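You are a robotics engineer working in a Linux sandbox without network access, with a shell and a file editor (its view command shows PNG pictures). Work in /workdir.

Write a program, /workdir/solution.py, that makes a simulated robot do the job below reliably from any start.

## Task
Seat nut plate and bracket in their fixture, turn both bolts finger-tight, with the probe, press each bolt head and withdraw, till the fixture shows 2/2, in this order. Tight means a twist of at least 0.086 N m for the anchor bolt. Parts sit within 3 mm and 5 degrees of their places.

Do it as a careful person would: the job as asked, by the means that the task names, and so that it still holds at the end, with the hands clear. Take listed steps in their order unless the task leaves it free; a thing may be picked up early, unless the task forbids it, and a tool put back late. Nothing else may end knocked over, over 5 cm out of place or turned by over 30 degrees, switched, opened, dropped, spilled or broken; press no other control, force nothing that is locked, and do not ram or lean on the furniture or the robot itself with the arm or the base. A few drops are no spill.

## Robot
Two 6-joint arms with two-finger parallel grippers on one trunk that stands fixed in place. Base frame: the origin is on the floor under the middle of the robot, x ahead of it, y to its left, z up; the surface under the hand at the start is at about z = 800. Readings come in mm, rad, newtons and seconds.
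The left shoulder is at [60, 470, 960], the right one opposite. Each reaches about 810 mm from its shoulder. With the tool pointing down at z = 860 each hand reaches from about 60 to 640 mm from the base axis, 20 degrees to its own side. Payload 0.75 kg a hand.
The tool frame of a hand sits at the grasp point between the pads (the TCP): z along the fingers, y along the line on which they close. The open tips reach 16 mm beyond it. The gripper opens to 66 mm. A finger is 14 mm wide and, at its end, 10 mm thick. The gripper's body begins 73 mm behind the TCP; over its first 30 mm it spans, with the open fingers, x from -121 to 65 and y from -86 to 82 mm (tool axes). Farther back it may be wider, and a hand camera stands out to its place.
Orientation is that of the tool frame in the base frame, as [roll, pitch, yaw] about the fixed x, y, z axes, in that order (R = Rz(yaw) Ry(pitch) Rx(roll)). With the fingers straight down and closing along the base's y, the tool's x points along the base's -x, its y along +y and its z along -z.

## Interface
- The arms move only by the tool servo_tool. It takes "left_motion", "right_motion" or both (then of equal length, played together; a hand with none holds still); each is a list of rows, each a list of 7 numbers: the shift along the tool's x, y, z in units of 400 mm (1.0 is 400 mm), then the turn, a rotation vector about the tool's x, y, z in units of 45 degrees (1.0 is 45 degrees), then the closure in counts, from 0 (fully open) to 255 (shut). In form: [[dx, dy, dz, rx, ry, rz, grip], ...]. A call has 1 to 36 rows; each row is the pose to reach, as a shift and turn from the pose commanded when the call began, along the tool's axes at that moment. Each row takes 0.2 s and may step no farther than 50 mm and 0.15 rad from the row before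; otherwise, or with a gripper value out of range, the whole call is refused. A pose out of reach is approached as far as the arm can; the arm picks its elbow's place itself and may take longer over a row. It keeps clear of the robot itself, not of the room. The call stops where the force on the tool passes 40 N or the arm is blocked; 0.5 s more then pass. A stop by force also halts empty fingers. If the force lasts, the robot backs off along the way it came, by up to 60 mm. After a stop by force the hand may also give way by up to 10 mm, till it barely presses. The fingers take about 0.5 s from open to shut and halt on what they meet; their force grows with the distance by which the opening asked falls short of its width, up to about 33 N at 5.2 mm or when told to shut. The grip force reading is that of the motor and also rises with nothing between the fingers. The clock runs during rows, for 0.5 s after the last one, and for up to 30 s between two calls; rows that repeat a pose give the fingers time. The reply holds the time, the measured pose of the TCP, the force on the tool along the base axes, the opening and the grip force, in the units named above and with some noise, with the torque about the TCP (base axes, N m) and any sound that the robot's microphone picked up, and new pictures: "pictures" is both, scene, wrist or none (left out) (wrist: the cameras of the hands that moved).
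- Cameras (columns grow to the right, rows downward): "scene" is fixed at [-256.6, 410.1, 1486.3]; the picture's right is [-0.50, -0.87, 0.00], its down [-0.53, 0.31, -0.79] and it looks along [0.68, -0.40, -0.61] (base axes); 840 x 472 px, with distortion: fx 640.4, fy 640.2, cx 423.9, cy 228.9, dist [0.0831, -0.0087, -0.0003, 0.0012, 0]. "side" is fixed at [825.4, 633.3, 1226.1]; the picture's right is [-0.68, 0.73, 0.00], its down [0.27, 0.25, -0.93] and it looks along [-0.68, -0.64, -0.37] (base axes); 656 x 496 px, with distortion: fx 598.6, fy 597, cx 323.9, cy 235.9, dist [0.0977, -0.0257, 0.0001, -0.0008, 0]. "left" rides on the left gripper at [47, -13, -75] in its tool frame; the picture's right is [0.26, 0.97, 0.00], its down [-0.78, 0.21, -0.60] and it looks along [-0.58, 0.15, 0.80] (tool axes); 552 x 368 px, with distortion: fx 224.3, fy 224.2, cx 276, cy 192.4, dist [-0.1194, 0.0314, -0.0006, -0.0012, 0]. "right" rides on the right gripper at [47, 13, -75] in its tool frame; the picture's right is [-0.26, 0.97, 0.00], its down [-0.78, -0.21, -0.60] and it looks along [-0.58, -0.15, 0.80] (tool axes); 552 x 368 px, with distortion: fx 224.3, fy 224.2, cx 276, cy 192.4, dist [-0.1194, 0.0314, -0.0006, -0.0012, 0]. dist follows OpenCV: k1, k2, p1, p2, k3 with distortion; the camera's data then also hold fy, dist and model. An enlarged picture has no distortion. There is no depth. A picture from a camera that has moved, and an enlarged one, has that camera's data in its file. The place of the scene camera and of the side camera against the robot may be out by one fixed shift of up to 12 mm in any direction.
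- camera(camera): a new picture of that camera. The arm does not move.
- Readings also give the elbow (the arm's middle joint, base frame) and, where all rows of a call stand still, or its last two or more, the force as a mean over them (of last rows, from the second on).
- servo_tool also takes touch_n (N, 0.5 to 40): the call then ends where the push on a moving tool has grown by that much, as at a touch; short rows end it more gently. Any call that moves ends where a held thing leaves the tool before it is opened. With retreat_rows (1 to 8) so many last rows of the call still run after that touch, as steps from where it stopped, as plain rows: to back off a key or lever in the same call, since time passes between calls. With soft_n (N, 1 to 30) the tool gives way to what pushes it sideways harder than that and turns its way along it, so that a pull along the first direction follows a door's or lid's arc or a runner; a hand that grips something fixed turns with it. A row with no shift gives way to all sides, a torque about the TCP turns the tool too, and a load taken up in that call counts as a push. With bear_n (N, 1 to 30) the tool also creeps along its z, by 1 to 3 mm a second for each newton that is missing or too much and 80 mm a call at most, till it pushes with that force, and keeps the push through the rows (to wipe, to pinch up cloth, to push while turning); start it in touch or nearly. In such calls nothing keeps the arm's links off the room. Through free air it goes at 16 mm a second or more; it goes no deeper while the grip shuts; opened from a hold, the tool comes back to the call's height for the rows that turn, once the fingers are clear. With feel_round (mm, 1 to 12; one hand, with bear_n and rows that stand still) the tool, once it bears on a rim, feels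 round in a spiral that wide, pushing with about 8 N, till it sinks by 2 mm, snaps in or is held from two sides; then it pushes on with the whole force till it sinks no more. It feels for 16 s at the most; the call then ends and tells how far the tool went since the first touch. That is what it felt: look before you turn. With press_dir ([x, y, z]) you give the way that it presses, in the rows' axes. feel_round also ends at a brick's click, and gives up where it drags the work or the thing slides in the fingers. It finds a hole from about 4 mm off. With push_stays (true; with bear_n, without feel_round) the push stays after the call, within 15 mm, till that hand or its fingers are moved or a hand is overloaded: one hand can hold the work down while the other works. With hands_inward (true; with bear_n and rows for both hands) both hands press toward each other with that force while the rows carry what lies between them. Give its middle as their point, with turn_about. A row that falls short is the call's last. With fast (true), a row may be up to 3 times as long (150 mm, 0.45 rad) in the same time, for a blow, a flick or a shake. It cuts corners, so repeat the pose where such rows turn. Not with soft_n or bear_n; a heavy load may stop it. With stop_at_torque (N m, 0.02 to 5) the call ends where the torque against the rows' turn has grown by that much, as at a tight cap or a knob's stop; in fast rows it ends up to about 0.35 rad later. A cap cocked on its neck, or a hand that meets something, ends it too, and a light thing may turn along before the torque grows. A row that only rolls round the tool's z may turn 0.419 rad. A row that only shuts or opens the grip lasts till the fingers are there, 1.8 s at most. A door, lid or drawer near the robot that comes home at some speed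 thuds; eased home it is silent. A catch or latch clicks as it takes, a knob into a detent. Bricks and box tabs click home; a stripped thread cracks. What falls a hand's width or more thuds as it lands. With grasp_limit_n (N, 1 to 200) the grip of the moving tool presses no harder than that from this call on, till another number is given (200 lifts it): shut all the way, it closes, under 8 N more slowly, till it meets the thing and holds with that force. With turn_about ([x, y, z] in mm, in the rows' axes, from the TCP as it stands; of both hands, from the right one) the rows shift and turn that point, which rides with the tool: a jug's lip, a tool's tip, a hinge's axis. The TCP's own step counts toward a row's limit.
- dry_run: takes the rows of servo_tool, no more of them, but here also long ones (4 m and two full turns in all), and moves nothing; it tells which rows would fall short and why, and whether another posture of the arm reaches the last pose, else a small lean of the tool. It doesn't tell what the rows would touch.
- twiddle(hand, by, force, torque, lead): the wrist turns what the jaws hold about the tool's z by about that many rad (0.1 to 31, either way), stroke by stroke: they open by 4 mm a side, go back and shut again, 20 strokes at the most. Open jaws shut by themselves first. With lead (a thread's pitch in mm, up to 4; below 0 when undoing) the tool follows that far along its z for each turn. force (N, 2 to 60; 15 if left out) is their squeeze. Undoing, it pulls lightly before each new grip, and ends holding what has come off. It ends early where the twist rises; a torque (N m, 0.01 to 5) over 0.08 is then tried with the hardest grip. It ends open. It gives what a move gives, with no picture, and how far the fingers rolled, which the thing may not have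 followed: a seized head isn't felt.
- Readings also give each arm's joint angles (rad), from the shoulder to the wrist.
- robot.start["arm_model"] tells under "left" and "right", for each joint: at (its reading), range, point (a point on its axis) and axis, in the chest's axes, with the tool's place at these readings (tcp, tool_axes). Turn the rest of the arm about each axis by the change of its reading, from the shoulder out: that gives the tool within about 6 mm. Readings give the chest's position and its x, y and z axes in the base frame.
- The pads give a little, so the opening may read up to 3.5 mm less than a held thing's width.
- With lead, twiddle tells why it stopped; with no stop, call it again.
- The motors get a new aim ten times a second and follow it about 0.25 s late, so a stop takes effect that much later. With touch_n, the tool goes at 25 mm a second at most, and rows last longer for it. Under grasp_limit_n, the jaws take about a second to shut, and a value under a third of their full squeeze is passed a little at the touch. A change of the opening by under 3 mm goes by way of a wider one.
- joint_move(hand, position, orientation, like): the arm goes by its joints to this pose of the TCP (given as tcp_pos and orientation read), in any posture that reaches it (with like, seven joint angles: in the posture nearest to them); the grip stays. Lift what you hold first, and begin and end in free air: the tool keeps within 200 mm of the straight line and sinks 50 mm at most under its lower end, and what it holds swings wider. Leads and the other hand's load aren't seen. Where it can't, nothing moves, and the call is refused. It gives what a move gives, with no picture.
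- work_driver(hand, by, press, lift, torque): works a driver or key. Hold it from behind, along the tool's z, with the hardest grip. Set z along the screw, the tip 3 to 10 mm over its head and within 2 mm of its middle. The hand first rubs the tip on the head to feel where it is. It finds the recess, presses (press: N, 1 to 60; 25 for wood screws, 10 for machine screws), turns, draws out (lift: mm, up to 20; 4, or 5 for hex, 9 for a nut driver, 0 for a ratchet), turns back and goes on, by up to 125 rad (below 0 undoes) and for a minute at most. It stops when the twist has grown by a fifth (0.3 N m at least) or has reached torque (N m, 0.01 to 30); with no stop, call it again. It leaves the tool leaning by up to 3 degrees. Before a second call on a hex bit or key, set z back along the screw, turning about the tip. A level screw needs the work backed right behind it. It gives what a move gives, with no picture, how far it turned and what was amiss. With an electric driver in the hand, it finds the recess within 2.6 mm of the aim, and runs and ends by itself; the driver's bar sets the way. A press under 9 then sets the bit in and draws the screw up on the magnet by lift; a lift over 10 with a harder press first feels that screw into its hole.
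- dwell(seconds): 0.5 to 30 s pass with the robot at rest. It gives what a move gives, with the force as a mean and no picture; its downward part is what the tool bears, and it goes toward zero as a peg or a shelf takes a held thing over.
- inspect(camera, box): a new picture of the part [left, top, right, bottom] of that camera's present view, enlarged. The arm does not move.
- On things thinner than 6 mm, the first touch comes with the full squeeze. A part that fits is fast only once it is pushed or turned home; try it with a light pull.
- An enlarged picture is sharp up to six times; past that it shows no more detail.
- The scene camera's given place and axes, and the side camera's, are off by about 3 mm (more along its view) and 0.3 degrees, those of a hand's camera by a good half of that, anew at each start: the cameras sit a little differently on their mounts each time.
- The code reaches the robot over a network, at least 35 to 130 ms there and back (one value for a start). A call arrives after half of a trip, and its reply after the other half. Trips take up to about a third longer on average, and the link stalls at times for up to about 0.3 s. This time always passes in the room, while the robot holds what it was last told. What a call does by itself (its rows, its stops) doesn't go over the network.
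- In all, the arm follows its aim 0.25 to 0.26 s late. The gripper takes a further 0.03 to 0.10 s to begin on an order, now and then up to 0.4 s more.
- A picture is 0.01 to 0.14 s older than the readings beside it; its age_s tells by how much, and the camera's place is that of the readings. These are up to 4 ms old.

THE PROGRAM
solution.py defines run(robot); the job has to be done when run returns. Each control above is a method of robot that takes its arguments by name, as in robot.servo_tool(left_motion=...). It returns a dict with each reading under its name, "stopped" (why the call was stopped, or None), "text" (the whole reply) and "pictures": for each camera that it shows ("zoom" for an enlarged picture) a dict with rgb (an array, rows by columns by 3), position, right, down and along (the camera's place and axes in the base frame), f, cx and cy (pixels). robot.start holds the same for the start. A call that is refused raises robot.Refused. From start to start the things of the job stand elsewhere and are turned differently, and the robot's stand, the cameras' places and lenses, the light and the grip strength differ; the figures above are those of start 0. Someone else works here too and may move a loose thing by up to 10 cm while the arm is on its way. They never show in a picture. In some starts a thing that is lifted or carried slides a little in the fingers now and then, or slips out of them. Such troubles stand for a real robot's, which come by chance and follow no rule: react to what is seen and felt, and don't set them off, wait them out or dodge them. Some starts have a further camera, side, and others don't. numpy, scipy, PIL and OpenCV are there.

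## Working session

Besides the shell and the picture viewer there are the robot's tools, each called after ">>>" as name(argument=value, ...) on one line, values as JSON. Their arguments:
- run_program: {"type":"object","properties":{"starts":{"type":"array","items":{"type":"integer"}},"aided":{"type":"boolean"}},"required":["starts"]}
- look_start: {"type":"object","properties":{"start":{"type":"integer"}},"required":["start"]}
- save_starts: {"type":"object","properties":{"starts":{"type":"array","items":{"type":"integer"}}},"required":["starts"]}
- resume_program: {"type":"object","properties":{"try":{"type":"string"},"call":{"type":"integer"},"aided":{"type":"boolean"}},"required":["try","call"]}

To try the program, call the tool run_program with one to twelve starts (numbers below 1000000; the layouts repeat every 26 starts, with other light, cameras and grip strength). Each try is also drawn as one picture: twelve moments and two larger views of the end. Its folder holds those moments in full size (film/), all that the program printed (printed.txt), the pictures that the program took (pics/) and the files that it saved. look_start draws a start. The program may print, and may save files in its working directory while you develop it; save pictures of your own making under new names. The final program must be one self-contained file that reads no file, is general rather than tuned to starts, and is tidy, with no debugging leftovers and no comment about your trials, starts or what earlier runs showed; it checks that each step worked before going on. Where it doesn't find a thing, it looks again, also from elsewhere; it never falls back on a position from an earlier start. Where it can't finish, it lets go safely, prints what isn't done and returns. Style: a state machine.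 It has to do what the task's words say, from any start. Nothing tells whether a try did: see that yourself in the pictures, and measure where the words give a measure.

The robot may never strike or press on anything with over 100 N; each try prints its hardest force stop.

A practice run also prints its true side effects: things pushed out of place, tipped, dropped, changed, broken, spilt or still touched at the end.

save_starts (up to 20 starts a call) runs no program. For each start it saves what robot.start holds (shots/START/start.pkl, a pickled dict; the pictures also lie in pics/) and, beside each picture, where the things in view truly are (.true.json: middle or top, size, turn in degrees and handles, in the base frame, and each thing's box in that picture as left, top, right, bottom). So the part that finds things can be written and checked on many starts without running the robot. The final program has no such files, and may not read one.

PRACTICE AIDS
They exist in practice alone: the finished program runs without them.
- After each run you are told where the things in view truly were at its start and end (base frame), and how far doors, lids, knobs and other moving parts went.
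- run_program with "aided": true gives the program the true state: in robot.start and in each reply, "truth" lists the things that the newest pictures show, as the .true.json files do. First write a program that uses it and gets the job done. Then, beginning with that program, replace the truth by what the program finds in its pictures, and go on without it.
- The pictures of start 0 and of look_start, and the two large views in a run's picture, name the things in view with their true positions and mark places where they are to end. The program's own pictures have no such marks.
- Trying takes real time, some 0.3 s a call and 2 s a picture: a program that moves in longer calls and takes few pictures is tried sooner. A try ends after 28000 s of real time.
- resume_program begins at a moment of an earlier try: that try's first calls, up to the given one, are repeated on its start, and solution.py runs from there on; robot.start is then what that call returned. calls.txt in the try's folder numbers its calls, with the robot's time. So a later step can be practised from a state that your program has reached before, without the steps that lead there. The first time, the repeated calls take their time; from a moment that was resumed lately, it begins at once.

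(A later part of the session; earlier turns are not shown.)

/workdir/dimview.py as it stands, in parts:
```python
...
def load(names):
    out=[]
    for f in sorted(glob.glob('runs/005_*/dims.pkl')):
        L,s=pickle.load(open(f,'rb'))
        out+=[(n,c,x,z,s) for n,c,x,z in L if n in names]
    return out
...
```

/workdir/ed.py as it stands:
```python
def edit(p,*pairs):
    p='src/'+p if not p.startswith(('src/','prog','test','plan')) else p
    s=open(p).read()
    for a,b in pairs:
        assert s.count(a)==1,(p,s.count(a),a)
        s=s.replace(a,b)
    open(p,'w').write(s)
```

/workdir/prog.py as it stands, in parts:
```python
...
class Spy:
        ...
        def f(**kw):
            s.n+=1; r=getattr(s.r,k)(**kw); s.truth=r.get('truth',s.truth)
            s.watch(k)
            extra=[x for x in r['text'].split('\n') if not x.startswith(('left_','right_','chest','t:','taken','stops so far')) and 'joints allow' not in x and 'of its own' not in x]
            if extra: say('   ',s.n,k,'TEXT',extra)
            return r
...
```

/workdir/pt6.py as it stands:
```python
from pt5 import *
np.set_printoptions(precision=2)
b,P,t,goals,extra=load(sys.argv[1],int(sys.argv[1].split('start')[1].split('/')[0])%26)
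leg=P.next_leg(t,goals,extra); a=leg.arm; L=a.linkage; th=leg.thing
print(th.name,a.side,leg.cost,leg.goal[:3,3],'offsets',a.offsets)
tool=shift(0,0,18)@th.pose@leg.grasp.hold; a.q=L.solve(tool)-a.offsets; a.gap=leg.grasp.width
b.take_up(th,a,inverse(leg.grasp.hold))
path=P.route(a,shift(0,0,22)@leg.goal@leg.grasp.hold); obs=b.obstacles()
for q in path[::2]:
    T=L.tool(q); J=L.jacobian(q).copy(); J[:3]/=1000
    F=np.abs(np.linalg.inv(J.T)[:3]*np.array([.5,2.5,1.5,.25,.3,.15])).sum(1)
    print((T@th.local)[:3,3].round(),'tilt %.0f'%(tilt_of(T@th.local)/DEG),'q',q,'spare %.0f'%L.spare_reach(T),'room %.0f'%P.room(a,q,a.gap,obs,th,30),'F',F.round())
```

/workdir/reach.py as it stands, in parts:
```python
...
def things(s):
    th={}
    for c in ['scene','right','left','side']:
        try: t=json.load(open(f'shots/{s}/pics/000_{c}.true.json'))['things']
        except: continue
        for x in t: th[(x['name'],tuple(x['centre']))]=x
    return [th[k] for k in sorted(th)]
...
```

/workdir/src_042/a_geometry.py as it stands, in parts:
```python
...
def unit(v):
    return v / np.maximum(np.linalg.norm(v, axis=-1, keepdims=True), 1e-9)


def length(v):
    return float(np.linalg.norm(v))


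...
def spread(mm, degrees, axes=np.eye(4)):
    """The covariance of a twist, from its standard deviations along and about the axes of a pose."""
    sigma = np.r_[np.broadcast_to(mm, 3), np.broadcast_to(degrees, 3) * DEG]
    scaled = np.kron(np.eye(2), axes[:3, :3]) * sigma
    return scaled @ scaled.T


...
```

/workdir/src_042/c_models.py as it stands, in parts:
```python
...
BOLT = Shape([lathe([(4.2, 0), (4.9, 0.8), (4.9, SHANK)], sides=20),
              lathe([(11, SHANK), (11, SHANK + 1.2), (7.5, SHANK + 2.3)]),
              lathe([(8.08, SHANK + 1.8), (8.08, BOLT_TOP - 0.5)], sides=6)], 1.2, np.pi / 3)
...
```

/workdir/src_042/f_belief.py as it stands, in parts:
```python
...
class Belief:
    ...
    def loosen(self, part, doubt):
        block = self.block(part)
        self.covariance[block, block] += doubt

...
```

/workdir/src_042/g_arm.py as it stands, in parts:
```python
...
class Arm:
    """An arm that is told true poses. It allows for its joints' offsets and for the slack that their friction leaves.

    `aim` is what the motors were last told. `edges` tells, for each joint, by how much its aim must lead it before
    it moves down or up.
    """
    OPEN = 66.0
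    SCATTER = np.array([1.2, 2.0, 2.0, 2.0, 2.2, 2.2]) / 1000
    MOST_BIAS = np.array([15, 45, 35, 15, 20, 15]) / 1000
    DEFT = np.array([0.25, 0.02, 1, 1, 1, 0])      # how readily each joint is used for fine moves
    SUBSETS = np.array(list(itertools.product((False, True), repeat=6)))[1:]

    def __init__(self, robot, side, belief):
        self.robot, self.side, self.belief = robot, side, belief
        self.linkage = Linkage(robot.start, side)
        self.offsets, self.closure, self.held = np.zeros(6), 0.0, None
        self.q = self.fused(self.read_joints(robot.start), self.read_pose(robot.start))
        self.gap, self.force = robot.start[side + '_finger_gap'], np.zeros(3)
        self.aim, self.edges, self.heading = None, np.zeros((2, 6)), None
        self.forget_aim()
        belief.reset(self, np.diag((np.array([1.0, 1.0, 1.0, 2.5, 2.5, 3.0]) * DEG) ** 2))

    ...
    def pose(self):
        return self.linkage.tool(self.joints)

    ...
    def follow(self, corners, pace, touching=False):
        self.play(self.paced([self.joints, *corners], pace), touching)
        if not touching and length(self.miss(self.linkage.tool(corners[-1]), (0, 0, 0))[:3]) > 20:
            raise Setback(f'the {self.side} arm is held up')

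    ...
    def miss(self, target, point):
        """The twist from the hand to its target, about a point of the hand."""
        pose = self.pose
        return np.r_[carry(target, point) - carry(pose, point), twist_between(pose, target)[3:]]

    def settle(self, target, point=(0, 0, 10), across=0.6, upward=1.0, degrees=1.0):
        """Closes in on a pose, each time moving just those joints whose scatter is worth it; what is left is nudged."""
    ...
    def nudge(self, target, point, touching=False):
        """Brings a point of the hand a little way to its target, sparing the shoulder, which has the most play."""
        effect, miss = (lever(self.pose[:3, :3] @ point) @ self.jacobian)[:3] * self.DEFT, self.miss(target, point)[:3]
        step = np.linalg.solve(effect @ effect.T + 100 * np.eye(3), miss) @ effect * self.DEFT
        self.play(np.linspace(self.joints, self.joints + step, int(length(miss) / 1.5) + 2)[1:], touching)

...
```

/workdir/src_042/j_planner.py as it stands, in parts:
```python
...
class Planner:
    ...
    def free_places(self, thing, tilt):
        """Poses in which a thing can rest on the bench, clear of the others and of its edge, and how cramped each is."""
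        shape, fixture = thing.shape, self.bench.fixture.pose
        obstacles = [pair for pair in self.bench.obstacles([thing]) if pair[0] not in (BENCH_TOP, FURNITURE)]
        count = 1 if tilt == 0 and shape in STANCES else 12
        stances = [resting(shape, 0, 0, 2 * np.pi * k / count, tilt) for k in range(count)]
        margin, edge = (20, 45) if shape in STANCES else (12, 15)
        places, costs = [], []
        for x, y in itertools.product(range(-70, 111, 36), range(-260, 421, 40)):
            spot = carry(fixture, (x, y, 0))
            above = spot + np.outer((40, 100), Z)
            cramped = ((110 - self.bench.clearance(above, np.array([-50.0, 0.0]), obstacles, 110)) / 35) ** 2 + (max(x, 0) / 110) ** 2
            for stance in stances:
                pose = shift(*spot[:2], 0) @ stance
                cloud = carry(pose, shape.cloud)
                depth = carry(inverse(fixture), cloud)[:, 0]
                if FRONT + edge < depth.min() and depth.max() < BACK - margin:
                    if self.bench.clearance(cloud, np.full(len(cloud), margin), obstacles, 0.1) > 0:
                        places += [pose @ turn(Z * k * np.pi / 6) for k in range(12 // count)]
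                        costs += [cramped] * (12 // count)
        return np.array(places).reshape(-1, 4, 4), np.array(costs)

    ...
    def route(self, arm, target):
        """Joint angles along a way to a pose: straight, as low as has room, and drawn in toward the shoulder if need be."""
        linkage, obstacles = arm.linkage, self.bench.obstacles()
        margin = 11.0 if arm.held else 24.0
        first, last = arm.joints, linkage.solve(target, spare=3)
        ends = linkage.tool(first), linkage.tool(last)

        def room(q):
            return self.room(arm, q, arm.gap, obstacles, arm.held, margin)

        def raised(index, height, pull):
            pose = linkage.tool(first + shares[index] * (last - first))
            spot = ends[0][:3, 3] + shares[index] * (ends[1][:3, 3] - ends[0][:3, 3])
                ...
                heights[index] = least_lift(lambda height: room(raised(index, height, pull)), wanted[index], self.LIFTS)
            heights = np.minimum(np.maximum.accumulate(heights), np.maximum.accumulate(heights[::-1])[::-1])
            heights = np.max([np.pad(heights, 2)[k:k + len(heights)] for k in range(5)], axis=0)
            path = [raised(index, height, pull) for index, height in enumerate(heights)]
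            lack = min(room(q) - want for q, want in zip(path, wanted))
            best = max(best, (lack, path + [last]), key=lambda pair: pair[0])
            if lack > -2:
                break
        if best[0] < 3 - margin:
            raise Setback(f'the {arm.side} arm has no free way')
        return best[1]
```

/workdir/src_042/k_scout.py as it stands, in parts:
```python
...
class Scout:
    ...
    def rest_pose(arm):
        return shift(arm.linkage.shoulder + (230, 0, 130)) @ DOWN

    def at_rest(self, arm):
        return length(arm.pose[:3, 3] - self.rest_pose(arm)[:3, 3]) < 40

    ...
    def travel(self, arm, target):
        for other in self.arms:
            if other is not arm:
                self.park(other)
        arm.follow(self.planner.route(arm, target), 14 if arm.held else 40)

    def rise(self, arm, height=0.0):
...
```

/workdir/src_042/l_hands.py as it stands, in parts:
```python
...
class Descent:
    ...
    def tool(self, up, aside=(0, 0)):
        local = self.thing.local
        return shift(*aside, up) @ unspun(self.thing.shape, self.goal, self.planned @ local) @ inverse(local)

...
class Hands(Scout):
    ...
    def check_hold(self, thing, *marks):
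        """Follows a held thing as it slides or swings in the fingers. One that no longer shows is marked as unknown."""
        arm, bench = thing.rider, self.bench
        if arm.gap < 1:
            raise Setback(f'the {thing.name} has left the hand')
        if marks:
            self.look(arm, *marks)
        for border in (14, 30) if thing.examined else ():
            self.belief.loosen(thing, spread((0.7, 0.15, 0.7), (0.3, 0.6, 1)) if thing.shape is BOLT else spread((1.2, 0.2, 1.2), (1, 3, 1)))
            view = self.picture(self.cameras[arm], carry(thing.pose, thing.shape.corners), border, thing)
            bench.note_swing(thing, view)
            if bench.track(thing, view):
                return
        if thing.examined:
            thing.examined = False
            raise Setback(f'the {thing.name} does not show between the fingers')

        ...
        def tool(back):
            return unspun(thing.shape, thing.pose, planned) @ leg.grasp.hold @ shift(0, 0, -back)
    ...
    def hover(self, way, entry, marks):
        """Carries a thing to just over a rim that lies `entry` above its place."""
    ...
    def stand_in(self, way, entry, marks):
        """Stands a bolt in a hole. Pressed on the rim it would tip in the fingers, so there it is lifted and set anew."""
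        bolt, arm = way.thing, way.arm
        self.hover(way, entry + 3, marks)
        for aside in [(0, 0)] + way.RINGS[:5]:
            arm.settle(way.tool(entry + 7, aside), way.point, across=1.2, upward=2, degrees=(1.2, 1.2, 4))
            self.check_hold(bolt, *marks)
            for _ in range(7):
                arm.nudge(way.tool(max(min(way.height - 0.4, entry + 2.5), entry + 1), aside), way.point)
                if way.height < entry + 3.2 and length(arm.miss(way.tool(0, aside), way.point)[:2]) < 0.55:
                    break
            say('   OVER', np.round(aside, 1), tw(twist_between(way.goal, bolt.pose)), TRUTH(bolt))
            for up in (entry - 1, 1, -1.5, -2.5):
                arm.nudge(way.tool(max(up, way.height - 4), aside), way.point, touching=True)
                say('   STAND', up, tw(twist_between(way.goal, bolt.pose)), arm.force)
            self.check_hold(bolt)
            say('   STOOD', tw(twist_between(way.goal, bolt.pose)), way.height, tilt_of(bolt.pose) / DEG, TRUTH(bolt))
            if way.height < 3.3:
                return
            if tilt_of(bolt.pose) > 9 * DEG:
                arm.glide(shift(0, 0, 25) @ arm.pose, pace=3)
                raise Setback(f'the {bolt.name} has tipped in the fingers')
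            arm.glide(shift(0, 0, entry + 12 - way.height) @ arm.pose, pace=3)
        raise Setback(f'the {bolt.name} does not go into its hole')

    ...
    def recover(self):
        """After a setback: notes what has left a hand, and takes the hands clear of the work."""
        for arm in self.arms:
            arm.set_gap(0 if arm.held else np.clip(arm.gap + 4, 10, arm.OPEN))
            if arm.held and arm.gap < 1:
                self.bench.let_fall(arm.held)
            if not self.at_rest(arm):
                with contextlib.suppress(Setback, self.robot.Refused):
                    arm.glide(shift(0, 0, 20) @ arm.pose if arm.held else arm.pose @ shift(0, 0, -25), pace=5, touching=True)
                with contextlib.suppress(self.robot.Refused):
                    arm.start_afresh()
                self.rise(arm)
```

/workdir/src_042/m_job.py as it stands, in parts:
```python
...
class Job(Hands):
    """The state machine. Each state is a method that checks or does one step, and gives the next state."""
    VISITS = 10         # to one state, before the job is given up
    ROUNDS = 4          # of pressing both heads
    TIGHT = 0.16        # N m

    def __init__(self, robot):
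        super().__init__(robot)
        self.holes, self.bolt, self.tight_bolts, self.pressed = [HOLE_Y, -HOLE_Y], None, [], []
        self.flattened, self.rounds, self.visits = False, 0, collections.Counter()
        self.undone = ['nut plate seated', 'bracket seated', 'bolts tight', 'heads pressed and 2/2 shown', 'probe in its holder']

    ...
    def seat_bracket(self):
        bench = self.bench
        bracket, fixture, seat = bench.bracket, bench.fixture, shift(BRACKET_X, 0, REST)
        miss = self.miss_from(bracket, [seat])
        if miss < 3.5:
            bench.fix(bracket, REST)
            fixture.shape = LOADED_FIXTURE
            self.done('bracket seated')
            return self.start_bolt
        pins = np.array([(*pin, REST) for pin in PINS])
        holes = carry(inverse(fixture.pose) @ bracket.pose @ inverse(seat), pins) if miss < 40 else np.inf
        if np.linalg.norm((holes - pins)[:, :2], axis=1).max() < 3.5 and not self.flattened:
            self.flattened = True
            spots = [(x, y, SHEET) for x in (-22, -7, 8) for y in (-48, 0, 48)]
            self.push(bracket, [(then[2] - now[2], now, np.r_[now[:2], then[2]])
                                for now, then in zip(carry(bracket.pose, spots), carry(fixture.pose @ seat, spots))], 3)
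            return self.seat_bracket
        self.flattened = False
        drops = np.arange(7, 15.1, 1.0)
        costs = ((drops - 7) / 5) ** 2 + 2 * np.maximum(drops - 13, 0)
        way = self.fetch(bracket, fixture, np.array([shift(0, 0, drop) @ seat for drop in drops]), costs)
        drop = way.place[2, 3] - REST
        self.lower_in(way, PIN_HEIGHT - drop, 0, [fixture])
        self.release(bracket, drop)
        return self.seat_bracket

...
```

```bash
cd /workdir; cat reach.py | head -20; python - <<'E'
from reach import things
import collections
d=collections.defaultdict(list)
for s in range(26):
    T=things(s); f=next(x for x in T if x['name']=='bracket fixture')['centre']
    for x in T:
        c=x.get('centre') or x.get('top')
        d[x['name']].append((round(c[0]-f[0]),round(c[1]-f[1]),round(c[2]),x.get('size')))
for k,v in d.items():
    import numpy as np
    a=np.array([x[:3] for x in v]); print(k,len(v),a.min(0),a.max(0),v[0][3])
E
```

```text
import json,glob,pickle,numpy as np
def things(s):
    th={}
    for c in ['scene','right','left','side']:
        try: t=json.load(open(f'shots/{s}/pics/000_{c}.true.json'))['things']
        except: continue
        for x in t: th[(x['name'],tuple(x['centre']))]=x
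    return [th[k] for k in sorted(th)]
if __name__=='__main__':
  for s in range(26):
    T=things(s); out=f'{s:2d} '
    for n in ('bracket fixture','nut plate','anchor bracket','anchor bolt','probe'):
        for x in T:
            if x['name']==n:
                c=np.array(x['centre'])
                if n=='bracket fixture': c=c-[20,0,0]
                out+=f"{n[-7:]:>7} L{np.hypot(c[0]-60,c[1]-470):3.0f} R{np.hypot(c[0]-60,c[1]+470):3.0f}{'*' if x['tilt'] else ' '}|"
    print(out)
anchor bolt 52 [-111 -312  811] [147 150 818] [22.0, 22.0, 26.0]
anchor bracket 26 [-48 158 819] [120 353 819] [170.0, 62.0, 38.0]
bolt block 25 [ -53 -238  811] [ -43 -190  811] [80.0, 32.0, 22.0]
bracket fixture 26 [  0   0 844] [  0   0 844] [210.0, 135.0, 88.0]
left nest clamp 22 [247 240 882] [248 241 882] None
nut plate 26 [-113  -87  807] [110 323 807] [100.0, 24.0, 14.0]
probe 26 [ -96 -303  876] [139 144 890] [34.0, 34.0, 180.0]
right bench drawer 21 [ 32 -40 677] [ 33 -40 677] None
right nest clamp 19 [ 247 -241  882] [ 248 -241  882] None
seat pan 15 [271   0 843] [272   0 843] [486.0, 187.0, 36.0]
shop rag 23 [  15 -432  801] [  16 -432  801] None
alignment pin 37 [187 310 827] [188 345 827] [22.0, 19.0, 54.0]
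flange bolt 18 [187 425 826] [223 470 826] [18.0, 15.0, 34.0]
battery charger 3 [ 302 -480  823] [ 303 -480  823] [100.0, 150.0, 46.0]
battery charger cord 2 [ 352 -515  828] [ 352 -515  828] None
battery charger plug 2 [ 382 -520  940] [ 382 -520  940] [36.0, 40.0, 43.0]
battery pack 2 [ 342 -370  826] [ 343 -370  826] [50.0, 62.0, 52.0]
```

View /workdir/shots/23/pics/000_scene.png

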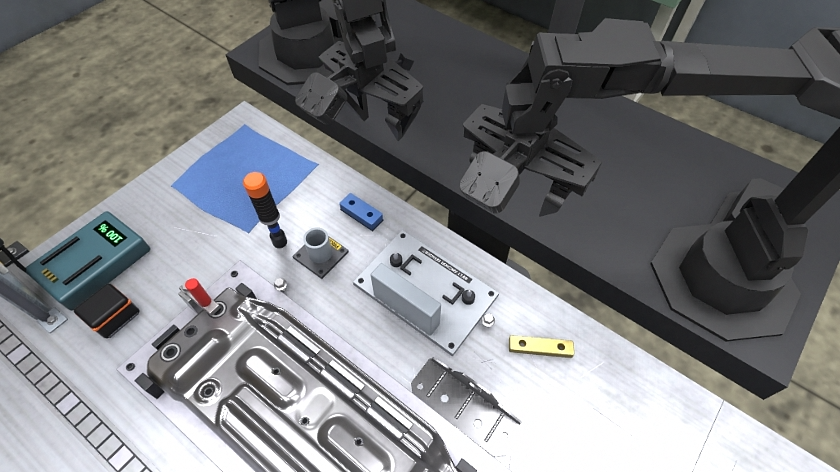

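```bash
cd /workdir; cat > e43.py <<'E'
from ed import edit
edit('j_planner.py',
 ("range(-260, 421, 40)","range(-300, 421, 40)"),
 ("        margin = 11.0 if arm.held else 24.0\n",
  "        margin = (24.0 if arm.held in (None, self.bench.probe) else 11.0) + arm.caution       # parts are carried low\n"),
 ("        if best[0] < 3 - margin:\n","        if best[0] < 3 - margin:\n"))
edit('g_arm.py',
 ("""    it moves down or up.
""","""    it moves down or up. `caution` is extra room for its ways, which grows each time that it is stopped on one.
"""),
 ("self.offsets, self.closure, self.held = np.zeros(6), 0.0, None","self.offsets, self.closure, self.held, self.caution = np.zeros(6), 0.0, None, 0.0"))
edit('k_scout.py',
 ("""        if not self.at_rest(arm):
            arm.follow(self.planner.route(arm, self.rest_pose(arm)), 40)
""","""        if not self.at_rest(arm):
            self.make_way(arm, self.rest_pose(arm))
"""),
 ("""        arm.follow(self.planner.route(arm, target), 14 if arm.held else 40)
""","""        self.make_way(arm, target)

    def make_way(self, arm, target):
        try:
            arm.follow(self.planner.route(arm, target), 14 if arm.held else 40)
        except Stopped:
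            arm.caution = min(arm.caution + 10, 30)
            raise
"""))
edit('l_hands.py',
 ("""            self.belief.loosen(thing, spread((0.7, 0.15, 0.7), (0.3, 0.6, 1)) if thing.shape is BOLT else spread((1.2, 0.2, 1.2), (1, 3, 1)))
""","""            if thing.shape is BOLT:         # its head may snap round from its corners to its flats
                self.belief.loosen(thing, spread((0.7, 0.15, 0.7), (0.3, 0.6, 1)) + spread(0, (0, 0, 12), thing.local))
            else:
                self.belief.loosen(thing, spread((1.2, 0.2, 1.2), (1, 3, 1)))
"""),
 ('''        """Stands a bolt in a hole. Pressed on the rim it would tip in the fingers, so there it is lifted and set anew."""
        bolt, arm = way.thing, way.arm
        self.hover(way, entry + 3, marks)
        for aside in [(0, 0)] + way.RINGS[:5]:
            arm.settle(way.tool(entry + 7, aside), way.point, across=1.2, upward=2, degrees=(1.2, 1.2, 4))
            self.check_hold(bolt, *marks)
            for _ in range(7):
                arm.nudge(way.tool(max(min(way.height - 0.4, entry + 2.5), entry + 1), aside), way.point)
                if way.height < entry + 3.2 and length(arm.miss(way.tool(0, aside), way.point)[:2]) < 0.55:
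                    break
''','''        """Stands a bolt in a hole. Pressed on the rim it would tip in the fingers, so there it is lifted and set anew.

        A held bolt lies somewhat `beyond` where the camera sees it; the height at which it meets the rim tells how far.
        """
        bolt, arm, beyond = way.thing, way.arm, 1.2
        self.hover(way, entry + 3, marks)
        sight = unit(bolt.middle - self.cameras[arm].pose[:3, 3])
        for count, beside in enumerate([(0, 0)] * 2 + way.RINGS[:5]):
            *aside, raised = np.r_[beside, 0] - beyond * sight
            rim = entry + raised
            arm.settle(way.tool(rim + 6, aside), way.point, across=1.2, upward=2, degrees=(1.2, 1.2, 4))
            self.check_hold(bolt, *marks)
            for _ in range(7):
                arm.nudge(way.tool(np.clip(way.height - 0.4, rim + 0.3, rim + 1.8), aside), way.point)
                if way.height < rim + 2.4 and length(arm.miss(way.tool(0, aside), way.point)[:2]) < 0.55:
                    break
'''),
 ("""            for up in (entry - 1, 1, -1.5, -2.5):
                arm.nudge(way.tool(max(up, way.height - 4), aside), way.point, touching=True)
""","""            for up in (entry - 2, 0, -2.5, -3.5):
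                arm.nudge(way.tool(max(up + raised, way.height - 4), aside), way.point, touching=True)
"""),
 ("""            if way.height < 3.3:
                return
""","""            if way.height < raised + 2.3:
                return
            if count == 0:
                beyond = np.clip((entry + 0.5 - way.height) / sight[2], -2, 4)
"""))
E
python e43.py; grep -n "STOOD" runs/042_start*/log.txt runs/041_start*/log.txt | cut -c1-200 | head -70
```

```text
runs/042_start52/log.txt:297:   STOOD [-0.34 -0.24 -1.56  2.09  0.62  4.9 ] -1.5710969834456137 2.0357695650824303 ([340.0, 169.0, 836.0], 141.0, 0)
runs/042_start52/log.txt:428:   STOOD [-0.82 -0.33 -1.41 -2.61 -1.17 -2.14] -1.4313252737154016 2.999756261686193 ([340.0, 110.0, 836.0], 43.0, 0)
runs/042_start59/log.txt:508:   STOOD [-0.68 -0.28 -3.26  0.39 -0.08 -0.38] -3.2625001995621687 0.21960628832516954 ([340.0, -30.0, 833.0], 151.0, 1)
runs/042_start60/log.txt:232:   STOOD [ 0.42  0.35 -1.47 -0.85 -0.51  0.23] -1.4748869182424187 0.9848686365269758 ([339.0, 169.0, 836.0], -135.0, 0)
runs/042_start60/log.txt:363:   STOOD [ 2.17  2.63  6.25  1.53  0.31 -0.1 ] 6.242449880138906 1.812562253796544 ([344.0, 113.0, 842.0], 149.0, 7)
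runs/042_start60/log.txt:378:   STOOD [ 3.87  2.61  6.34  2.9  -1.39  0.86] 6.3201696456163745 3.3158831615785 ([345.0, 112.0, 842.0], 150.0, 7)
runs/042_start60/log.txt:394:   STOOD [-0.93  1.24 -0.83  3.03 -1.25  2.23] -0.8501911853189767 3.3872578197751255 ([340.0, 111.0, 836.0], 164.0, 0)
runs/042_start62/log.txt:243:   STOOD [ 0.49 -1.3  -0.21 -1.06 -1.54 -1.59] -0.2211209936428986 1.9469952088024323 ([340.0, 270.0, 836.0], 42.0, 0)
runs/042_start62/log.txt:373:   STOOD [-0.01  0.03 -1.1  -1.3  -0.83 -3.1 ] -1.1058732376077387 1.6177278578390741 ([340.0, 210.0, 836.0], -65.0, 0)
runs/042_start66/log.txt:194:   STOOD [-0.38 -0.58 -0.42 -1.11 -0.97 -0.05] -0.4217222073657467 1.6136245526354354 ([340.0, 170.0, 836.0], 41.0, 0)
runs/042_start66/log.txt:328:   STOOD [-0.94 -0.68 -2.99  0.12 -0.39 -0.83] -2.9875708063639195 0.19019112049135461 ([340.0, 109.0, 836.0], -165.0, 0)
runs/042_start68/log.txt:346:   STOOD [ 0.91 -0.92 -1.96  0.84  0.02 -3.07] -1.957628072311195 0.7672881717465606 ([390.0, -181.0, 836.0], 149.0, 1)
runs/042_start68/log.txt:508:   STOOD [-0.91 -0.59  0.57  0.03 -0.75  0.69] 0.5730239203440988 0.32212055844240883 ([390.0, -240.0, 836.0], -45.0, 0)
runs/042_start69/log.txt:380:   STOOD [-2.77  1.47  1.42  9.56  9.1  -0.73] 1.065385152797262 13.529779494312779 ([443.0, -32.0, 837.0], -61.0, 17)
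runs/042_start69/log.txt:493:   STOOD [ -0.42  -0.38   0.44   1.16   0.5  -12.22] 0.4352711609974449 1.878638701962722 ([441.0, -30.0, 836.0], 162.0, 3)
runs/042_start71/log.txt:264:   STOOD [-0.48  0.15  0.46  1.94 -0.77 -8.13] 0.45562603794894585 2.084945001459747 ([340.0, -131.0, 836.0], 47.0, 0)
runs/042_start71/log.txt:415:   STOOD [-0.74  0.3   0.37  0.78 -1.2   0.32] 0.3616382086614749 1.343962630990626 ([339.0, -191.0, 836.0], 0.0, 0)
runs/042_start75/log.txt:192:   STOOD [-0.56 -0.79  0.37 -1.01 -1.42 -0.65] 0.3620762859991373 1.896255055094797 ([339.0, 119.0, 836.0], -105.0, 0)
runs/042_start75/log.txt:416:   STOOD [ 2.72  2.48  6.96  1.19 -1.32  0.97] 6.958328259433642 1.5616382043996064 ([344.0, 64.0, 842.0], 0.0, 0)
runs/042_start75/log.txt:431:   STOOD [ 4.54  1.23  6.81  3.46 -2.69  1.21] 6.775090229835541 4.156662939832676 ([345.0, 62.0, 842.0], 0.0, 2)
runs/042_start75/log.txt:446:   STOOD [-0.67 -0.03  0.6   1.24 -0.62  0.97] 0.5997056065668858 1.1807084005940023 ([340.0, 61.0, 836.0], 0.0, 1)
runs/042_start76/log.txt:214:   STOOD [ 3.08  3.7   6.72  1.41 -0.5  -1.52] 6.714542665248587 1.7620941334967022 ([444.0, 75.0, 842.0], -152.0, 4)
runs/042_start76/log.txt:230:   STOOD [ 4.14  3.18  6.75  3.19 -2.16 -2.28] 6.713230926072242 4.1282089994344515 ([445.0, 74.0, 842.0], -153.0, 1)
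runs/042_start76/log.txt:245:   STOOD [ 2.06  4.92  6.95  1.92 -0.79 -2.12] 6.939242751355778 2.3874134266167966 ([443.0, 76.0, 842.0], -153.0, 5)
runs/042_start76/log.txt:261:   STOOD [ 1.25  1.33  1.74  2.16 -1.45 -4.23] 1.7250147111572005 2.898549108300931 ([441.0, 72.0, 837.0], -155.0, 8)
runs/042_start76/log.txt:391:   STOOD [ 2.09  2.32  8.12  0.68 -0.5   0.3 ] 8.12174362330245 0.8156313351997542 ([444.0, 13.0, 842.0], 0.0, 1)
runs/042_start76/log.txt:408:   STOOD [ 4.    2.67  7.74  2.37 -2.46 -1.19] 7.7186667983894495 3.28869046911125 ([445.0, 14.0, 842.0], -1.0, 1)
runs/042_start76/log.txt:423:   STOOD [ 1.55  4.57  7.66  1.21 -1.06 -0.75] 7.650996991312809 1.5335300587192315 ([443.0, 15.0, 842.0], 0.0, 3)
runs/042_start76/log.txt:438:   STOOD [ 1.85  1.88  6.57  1.48 -0.91 -2.63] 6.562065460193594 1.7222651542089273 ([443.0, 12.0, 841.0], -1.0, 5)
runs/042_start76/log.txt:453:   STOOD [ 3.35  5.22  7.84  2.72 -2.36 -3.54] 7.8167676854823185 3.533777362072856 ([444.0, 15.0, 842.0], -1.0, 3)
runs/042_start76/log.txt:468:   STOOD [-1.05 -0.43  1.2   0.75 -0.45 -4.74] 1.1992357209356896 0.894081667399796 ([441.0, 11.0, 836.0], -1.0, 0)
runs/042_start77/log.txt:258:   STOOD [-0.14  0.12  0.75 -0.54 -1.1   0.14] 0.7489243149741469 1.3740125323594607 ([339.0, 171.0, 836.0], 46.0, 0)
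runs/042_start77/log.txt:389:   STOOD [-1.18 -1.17  0.66 -0.53  0.92 -0.55] 0.6564765221613698 1.454201594082018 ([340.0, 110.0, 836.0], 180.0, 0)
runs/042_start78/log.txt:391:   STOOD [-0.86  0.93 -3.83 -0.44 -0.69 -7.21] -3.831346229576411 0.7289771943345635 ([341.0, 171.0, 832.0], -125.0, 6)grep: runs/041_start*/log.txt: No such file or directory
```

```bash
cd /workdir; sed -n 378,470p runs/042_start76/log.txt | grep -E "OVER|STAND|STOOD" | cut -c1-200; sed -n 345,395p runs/042_start60/log.txt | grep -E "OVER|STAND|STOOD" | cut -c1-200
```

```text
   OVER [0 0] [ 0.71  0.69  7.58  0.25 -0.27  0.66] ([444.0, 13.0, 842.0], -1.0, 1)
   STAND 3.1999999999999993 [ 0.84  0.7   7.49  0.24 -0.35  1.03] [5.6 6.6 9.8]
   STAND 1 [ 0.83  0.81  7.51  0.3  -0.31  1.07] [ 8.4  9.8 10.7]
   STAND -1.5 [ 0.88  0.99  7.5   0.35 -0.35  1.07] [ 7.9  9.3 10.9]
   STAND -2.5 [ 1.02  1.08  7.38  0.44 -0.43  1.05] [13.5 16.6 11.5]
   STOOD [ 2.09  2.32  8.12  0.68 -0.5   0.3 ] 8.12174362330245 0.8156313351997542 ([444.0, 13.0, 842.0], 0.0, 1)
   OVER [1.8 0. ] [ 2.13  0.41  7.33  1.25 -1.5  -0.84] ([445.0, 13.0, 842.0], -1.0, 1)
   STAND 3.1999999999999993 [ 2.34  0.99  7.31  1.6  -1.79 -0.94] [15.  18.5  5.8]
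   STAND 1 [ 2.54  1.43  7.18  1.85 -2.01 -0.97] [13.  17.1  7.4]
   STAND -1.5 [ 2.63  1.48  7.16  2.07 -2.2  -0.96] [14.2 16.9  7.3]
   STAND -2.5 [ 2.89  1.9   7.05  2.26 -2.38 -0.98] [12.4 16.   8.7]
   STOOD [ 4.    2.67  7.74  2.37 -2.46 -1.19] 7.7186667983894495 3.28869046911125 ([445.0, 14.0, 842.0], -1.0, 1)
   OVER [-1.5  1.1] [-1.25  1.32  7.35  0.64 -0.38 -0.65] ([442.0, 13.0, 842.0], -1.0, 1)
   STAND 3.1999999999999993 [ 0.46  3.35  7.07  1.11 -1.04 -0.41] [10.4 14.3 10.2]
   STAND 1 [ 0.7   3.84  7.06  1.31 -1.19 -0.41] [1.1 2.1 5.7]
   STAND -1.5 [ 0.6   3.74  6.96  1.29 -1.18 -0.41] [10.4 14.1  8.7]
   STAND -2.5 [ 0.58  3.63  6.99  1.29 -1.18 -0.41] [ 9.5 11.4 10. ]
   STOOD [ 1.55  4.57  7.66  1.21 -1.06 -0.75] 7.650996991312809 1.5335300587192315 ([443.0, 15.0, 842.0], 0.0, 3)
   OVER [ 0.6 -1.7] [ 0.24 -2.12  6.61  0.7  -0.37 -1.73] ([443.0, 10.0, 842.0], -1.0, 3)
   STAND 3.1999999999999993 [ 0.18 -0.03  6.01  1.21 -0.57 -1.74] [14.5 18.7  2.1]
   STAND 1 [ 0.61  0.51  6.06  1.36 -0.79 -1.7 ] [10.6 15.2  3.2]
   STAND -1.5 [ 0.66  0.74  5.96  1.57 -0.98 -1.73] [13.4 19.   2.6]
   STAND -2.5 [ 0.82  0.9   5.77  1.7  -1.15 -1.7 ] [12.7 17.6  5.9]
   STOOD [ 1.85  1.88  6.57  1.48 -0.91 -2.63] 6.562065460193594 1.7222651542089273 ([443.0, 12.0, 841.0], -1.0, 5)
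   OVER [0.6 1.7] [ 0.4   1.89  7.38  1.76 -1.84 -3.08] ([443.0, 13.0, 842.0], -1.0, 4)
   STAND 3.1999999999999993 [ 1.65  3.7   7.32  2.37 -2.2  -2.69] [10.  15.2  2.7]
   STAND 1 [ 1.84  3.87  7.22  2.47 -2.27 -2.65] [11.  15.8  3.8]
   STAND -1.5 [ 2.28  4.18  7.39  2.76 -2.37 -3.11] [12.  15.5  4.4]
   STAND -2.5 [ 2.23  4.1   7.34  2.87 -2.53 -3.12] [13.6 18.1  5.2]
   STOOD [ 3.35  5.22  7.84  2.72 -2.36 -3.54] 7.8167676854823185 3.533777362072856 ([444.0, 15.0, 842.0], -1.0, 3)
   OVER [-1.5 -1.1] [-1.47 -1.5   4.78 -0.11 -0.23 -3.73] ([441.0, 10.0, 840.0], -1.0, 5)
   STAND 3.1999999999999993 [-1.6  -1.25  4.71 -0.03 -0.17 -3.79] [-3.7 -3.6  1.8]
   STAND 1 [-1.95 -0.85  1.32  0.23 -0.23 -3.84] [5.2 8.  6.8]
   STAND -1.5 [-1.95 -0.91  0.72  0.36 -0.33 -3.87] [ 9.2 12.4 10.9]
   STAND -2.5 [-1.93 -0.86  0.61  0.39 -0.34 -3.78] [ 6.8 10.5 11.9]
   STOOD [-1.05 -0.43  1.2   0.75 -0.45 -4.74] 1.1992357209356896 0.894081667399796 ([441.0, 11.0, 836.0], -1.0, 0)
   OVER [0 0] [ 0.27  0.2   6.35  0.3  -0.33 -0.01] ([344.0, 112.0, 842.0], 149.0, 2)
   STAND 3.1999999999999993 [ 1.95  2.63  6.45  1.3  -0.61  0.2 ] [ 7.4 14.   7.2]
   STAND 1 [ 1.81  2.6   6.47  1.47 -0.33  0.13] [ 7.5 17.9  7.8]
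   STAND -1.5 [ 1.55  2.82  6.41  1.84 -0.02 -0.1 ] [ 5.4 11.5  5.8]
   STAND -2.5 [ 1.21  2.5   6.41  1.86  0.22 -0.23] [4.9 8.8 7.5]
   STOOD [ 2.17  2.63  6.25  1.53  0.31 -0.1 ] 6.242449880138906 1.812562253796544 ([344.0, 113.0, 842.0], 149.0, 7)
   OVER [1.8 0. ] [ 1.93  0.13  6.67  1.63 -1.03  0.41] ([344.0, 110.0, 842.0], 149.0, 5)
   STAND 3.1999999999999993 [ 2.73  1.3   6.41  2.26 -1.34  0.42] [ 9.4 19.8  0.2]
   STAND 1 [ 2.84  1.54  6.39  2.68 -1.4   0.39] [ 7.9 18.5  0.9]
   STAND -1.5 [ 3.12  1.98  6.32  3.02 -1.49  0.32] [ 9.2 17.5  1.1]
   STAND -2.5 [ 3.05  2.79  6.59  3.46 -1.63  0.79] [ 9.2 18.4  1.4]
   STOOD [ 3.87  2.61  6.34  2.9  -1.39  0.86] 6.3201696456163745 3.3158831615785 ([345.0, 112.0, 842.0], 150.0, 7)
   OVER [-1.5  1.1] [-1.64  0.7   4.28  1.34 -0.2   1.33] ([341.0, 111.0, 840.0], 150.0, 8)
   STAND 3.1999999999999993 [-2.26  1.88  2.25  1.76 -0.37  1.75] [2.2 3.4 3.8]
   STAND 1 [-1.6   1.19  1.55  1.69 -0.35  1.71] [-3.5 -5.4  4. ]
   STAND -1.5 [-1.11  1.98  0.31  2.32 -0.45  1.69] [1.5 7.5 8.5]
   STAND -2.5 [-0.76  2.83 -0.62  2.83 -0.38  1.2 ] [2.5 8.9 8.6]
   STOOD [-0.93  1.24 -0.83  3.03 -1.25  2.23] -0.8501911853189767 3.3872578197751255 ([340.0, 111.0, 836.0], 164.0, 0)
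```

```bash
cd /workdir; cat > e43b.py <<'E'
from ed import edit
edit('l_hands.py',
 ("enumerate([(0, 0)] * 2 + way.RINGS[:5]):","enumerate([(0, 0)] * 2 + sorted(way.RINGS[:5], key=sight[:2].dot)):"))
edit('m_job.py',
 ("VISITS = 10 ","VISITS = 14 "),
 ("self.flattened, self.rounds, self.visits = False, 0, collections.Counter()","self.rounds, self.visits = 0, collections.Counter()"),
 ("""        if np.linalg.norm((holes - pins)[:, :2], axis=1).max() < 3.5 and not self.flattened:
            self.flattened = True
""","""        on_pins = np.linalg.norm((holes - pins)[:, :2], axis=1).max() < 3.5
        if on_pins and self.visits[self.seat_bracket] % 4:          # it is pushed flat, but every fourth time set anew
"""),
 ("""        self.flattened = False
        drops""","""        drops"""))
E
python e43b.py; sed -n '/def seat_bracket/,/def hole_depth/p' src/m_job.py; python pt5.py runs/042_start75/leg294.pkl; python pt6.py runs/042_start75/leg294.pkl; (python plantest.py 5 14 15 & python plantest.py 16 23 0; wait)
```

```text
    def seat_bracket(self):
        bench = self.bench
        bracket, fixture, seat = bench.bracket, bench.fixture, shift(BRACKET_X, 0, REST)
        miss = self.miss_from(bracket, [seat])
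        if miss < 3.5:
            bench.fix(bracket, REST)
            fixture.shape = LOADED_FIXTURE
            self.done('bracket seated')
            return self.start_bolt
        pins = np.array([(*pin, REST) for pin in PINS])
        holes = carry(inverse(fixture.pose) @ bracket.pose @ inverse(seat), pins) if miss < 40 else np.inf
        on_pins = np.linalg.norm((holes - pins)[:, :2], axis=1).max() < 3.5
        if on_pins and self.visits[self.seat_bracket] % 4:          # it is pushed flat, but every fourth time set anew
            spots = [(x, y, SHEET) for x in (-22, -7, 8) for y in (-48, 0, 48)]
            self.push(bracket, [(then[2] - now[2], now, np.r_[now[:2], then[2]])
                                for now, then in zip(carry(bracket.pose, spots), carry(fixture.pose @ seat, spots))], 3)
            return self.seat_bracket
        drops = np.arange(7, 15.1, 1.0)
        costs = ((drops - 7) / 5) ** 2 + 2 * np.maximum(drops - 13, 0)
        way = self.fetch(bracket, fixture, np.array([shift(0, 0, drop) @ seat for drop in drops]), costs)
        drop = way.place[2, 3] - REST
        self.lower_in(way, PIN_HEIGHT - drop, 0, [fixture])
        self.release(bracket, drop)
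        return self.seat_bracket

    def hole_depth(self, bolt, expected):
runs/042_start75/leg294.pkl probe right 3.7 True spare 86.0 188.0 176.0 6s
probe right 3.7491463083042684 [ 325.59 -209.1   800.  ] offsets [-0.02 -0.01  0.01  0.06 -0.01  0.01]
[ 444. -176.  825.] tilt 0 q [0.65 0.45 1.21 0.   1.47 0.13] spare 77 room 24 F [16. 13.  6.]
[ 418. -183.  826.] tilt 0 q [0.68 0.36 1.36 0.   1.42 0.15] spare 99 room 25 F [15. 12.  6.]
[ 391. -191.  827.] tilt 0 q [0.7  0.27 1.48 0.   1.38 0.18] spare 121 room 26 F [13. 12.  6.]
[ 365. -198.  828.] tilt 0 q [0.73 0.19 1.6  0.   1.35 0.2 ] spare 143 room 27 F [12. 11.  6.]
[ 339. -205.  829.] tilt 0 q [0.76 0.11 1.7  0.   1.33 0.24] spare 164 room 28 F [12. 11.  7.]
[ 326. -209.  822.] tilt 0 q [0.78 0.08 1.77 0.   1.29 0.25] spare 177 room 21 F [11. 11.  7.]
5 37s N: l7(16/16 w23) | B: [probe]r10(16/16 w34)>0@110,-300 l4(0/0 w3)h13 g26 | b: r3(16/16 w16) T2l 0 5.2 | b: r0(8/8 w16) T2l 0 5.2 | P: r2(24/24 w34)
14 14s N: l0(0/0 w23) | B: l4(0/0 w3)h13 g26 | b: l0(0/0 w16) T2l 0 5.2 | b: r8(24/24 w16) T5l 0 2.6 | P: l1(16/16 w34)
16 70s N: r3(8/8 w23) | B: l11(16/16 w3)>0@-70,220 r5(8/8 w3)h13 g26 | b: r0(0/0 w16) T7r 0 1.8 | b: r3(8/8 w16) Tinf | P: r0(0/0 w34)
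23 22s N: l0(0/0 w23) | B: l4(0/0 w3)h13 g26 | b: l0(0/0 w16) T2l 0 5.2 | b: [probe]r4(0/0 w34)>0@-34,-300 r2(16/16 w16) T2l 0 5.2 | P: r4(32/32 w34)
15 41s N: l7(16/16 w23)>0@-70,180 r0(0/0 w23) | B: r5(0/0 w3)h13 g26 | b: r0(0/0 w16) T2r 0 5.2 | b: [probe]r0(0/0 w34)>0@38,-300 r0(0/0 w16) T2r 0 5.2 | P: r0(0/0 w34)
0 92s N: l0(0/0 w23) | B: [probe]l0(8/8 w34)>0@-34,380 l7(0/0 w3)h13 g26 | b: l15(16/30 w16)>66@-28,230 l6(24/42 w16) T2l 0 5.2 | b: l4(24/24 w16) T2l 0 5.2 | P: l0(0/0 w34)
```

```bash
cd /workdir; python - <<'E'
import pickle,numpy as np,cv2
from reach import things
for s in (23,3,7,11,15,19):
    p=pickle.load(open(f'shots/{s}/start.pkl','rb'))['pictures']['scene']
    hsv=cv2.cvtColor(p['rgb'],cv2.COLOR_RGB2HSV); m=cv2.inRange(hsv,(100,90,120),(120,255,255))
    n,l,st,_=cv2.connectedComponentsWithStats(m); k=1+st[1:,4].argmax()
    px=np.argwhere(l==k)[:,::-1].astype(np.float32)
    K=np.array([[p['f'],0,p['cx']],[0,p['fy'],p['cy']],[0,0,1]]); u=cv2.undistortPoints(px[:,None],K,np.array(p['dist'],float))[:,0]
    d=u[:,:1]*p['right']+u[:,1:]*p['down']+p['along']; P=np.array(p['position'])+d*((800-p['position'][2])/d[:,2:])
    f=next(x for x in things(s) if x['name']=='bracket fixture')['centre']
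    print(s,st[k,4],(P.min(0)-f)[:2].round(),(P.max(0)-f)[:2].round())
E
```

```text
23 7247 [ -98. -553.] [ 117. -340.]
3 7736 [ -91. -557.] [ 123. -345.]
7 7285 [-109. -549.] [ 103. -338.]
11 20215 [-103. -545.] [ 108. -333.]
15 3819 [-103. -453.] [  49. -334.]
19 15757 [-100. -547.] [ 113. -335.]
```

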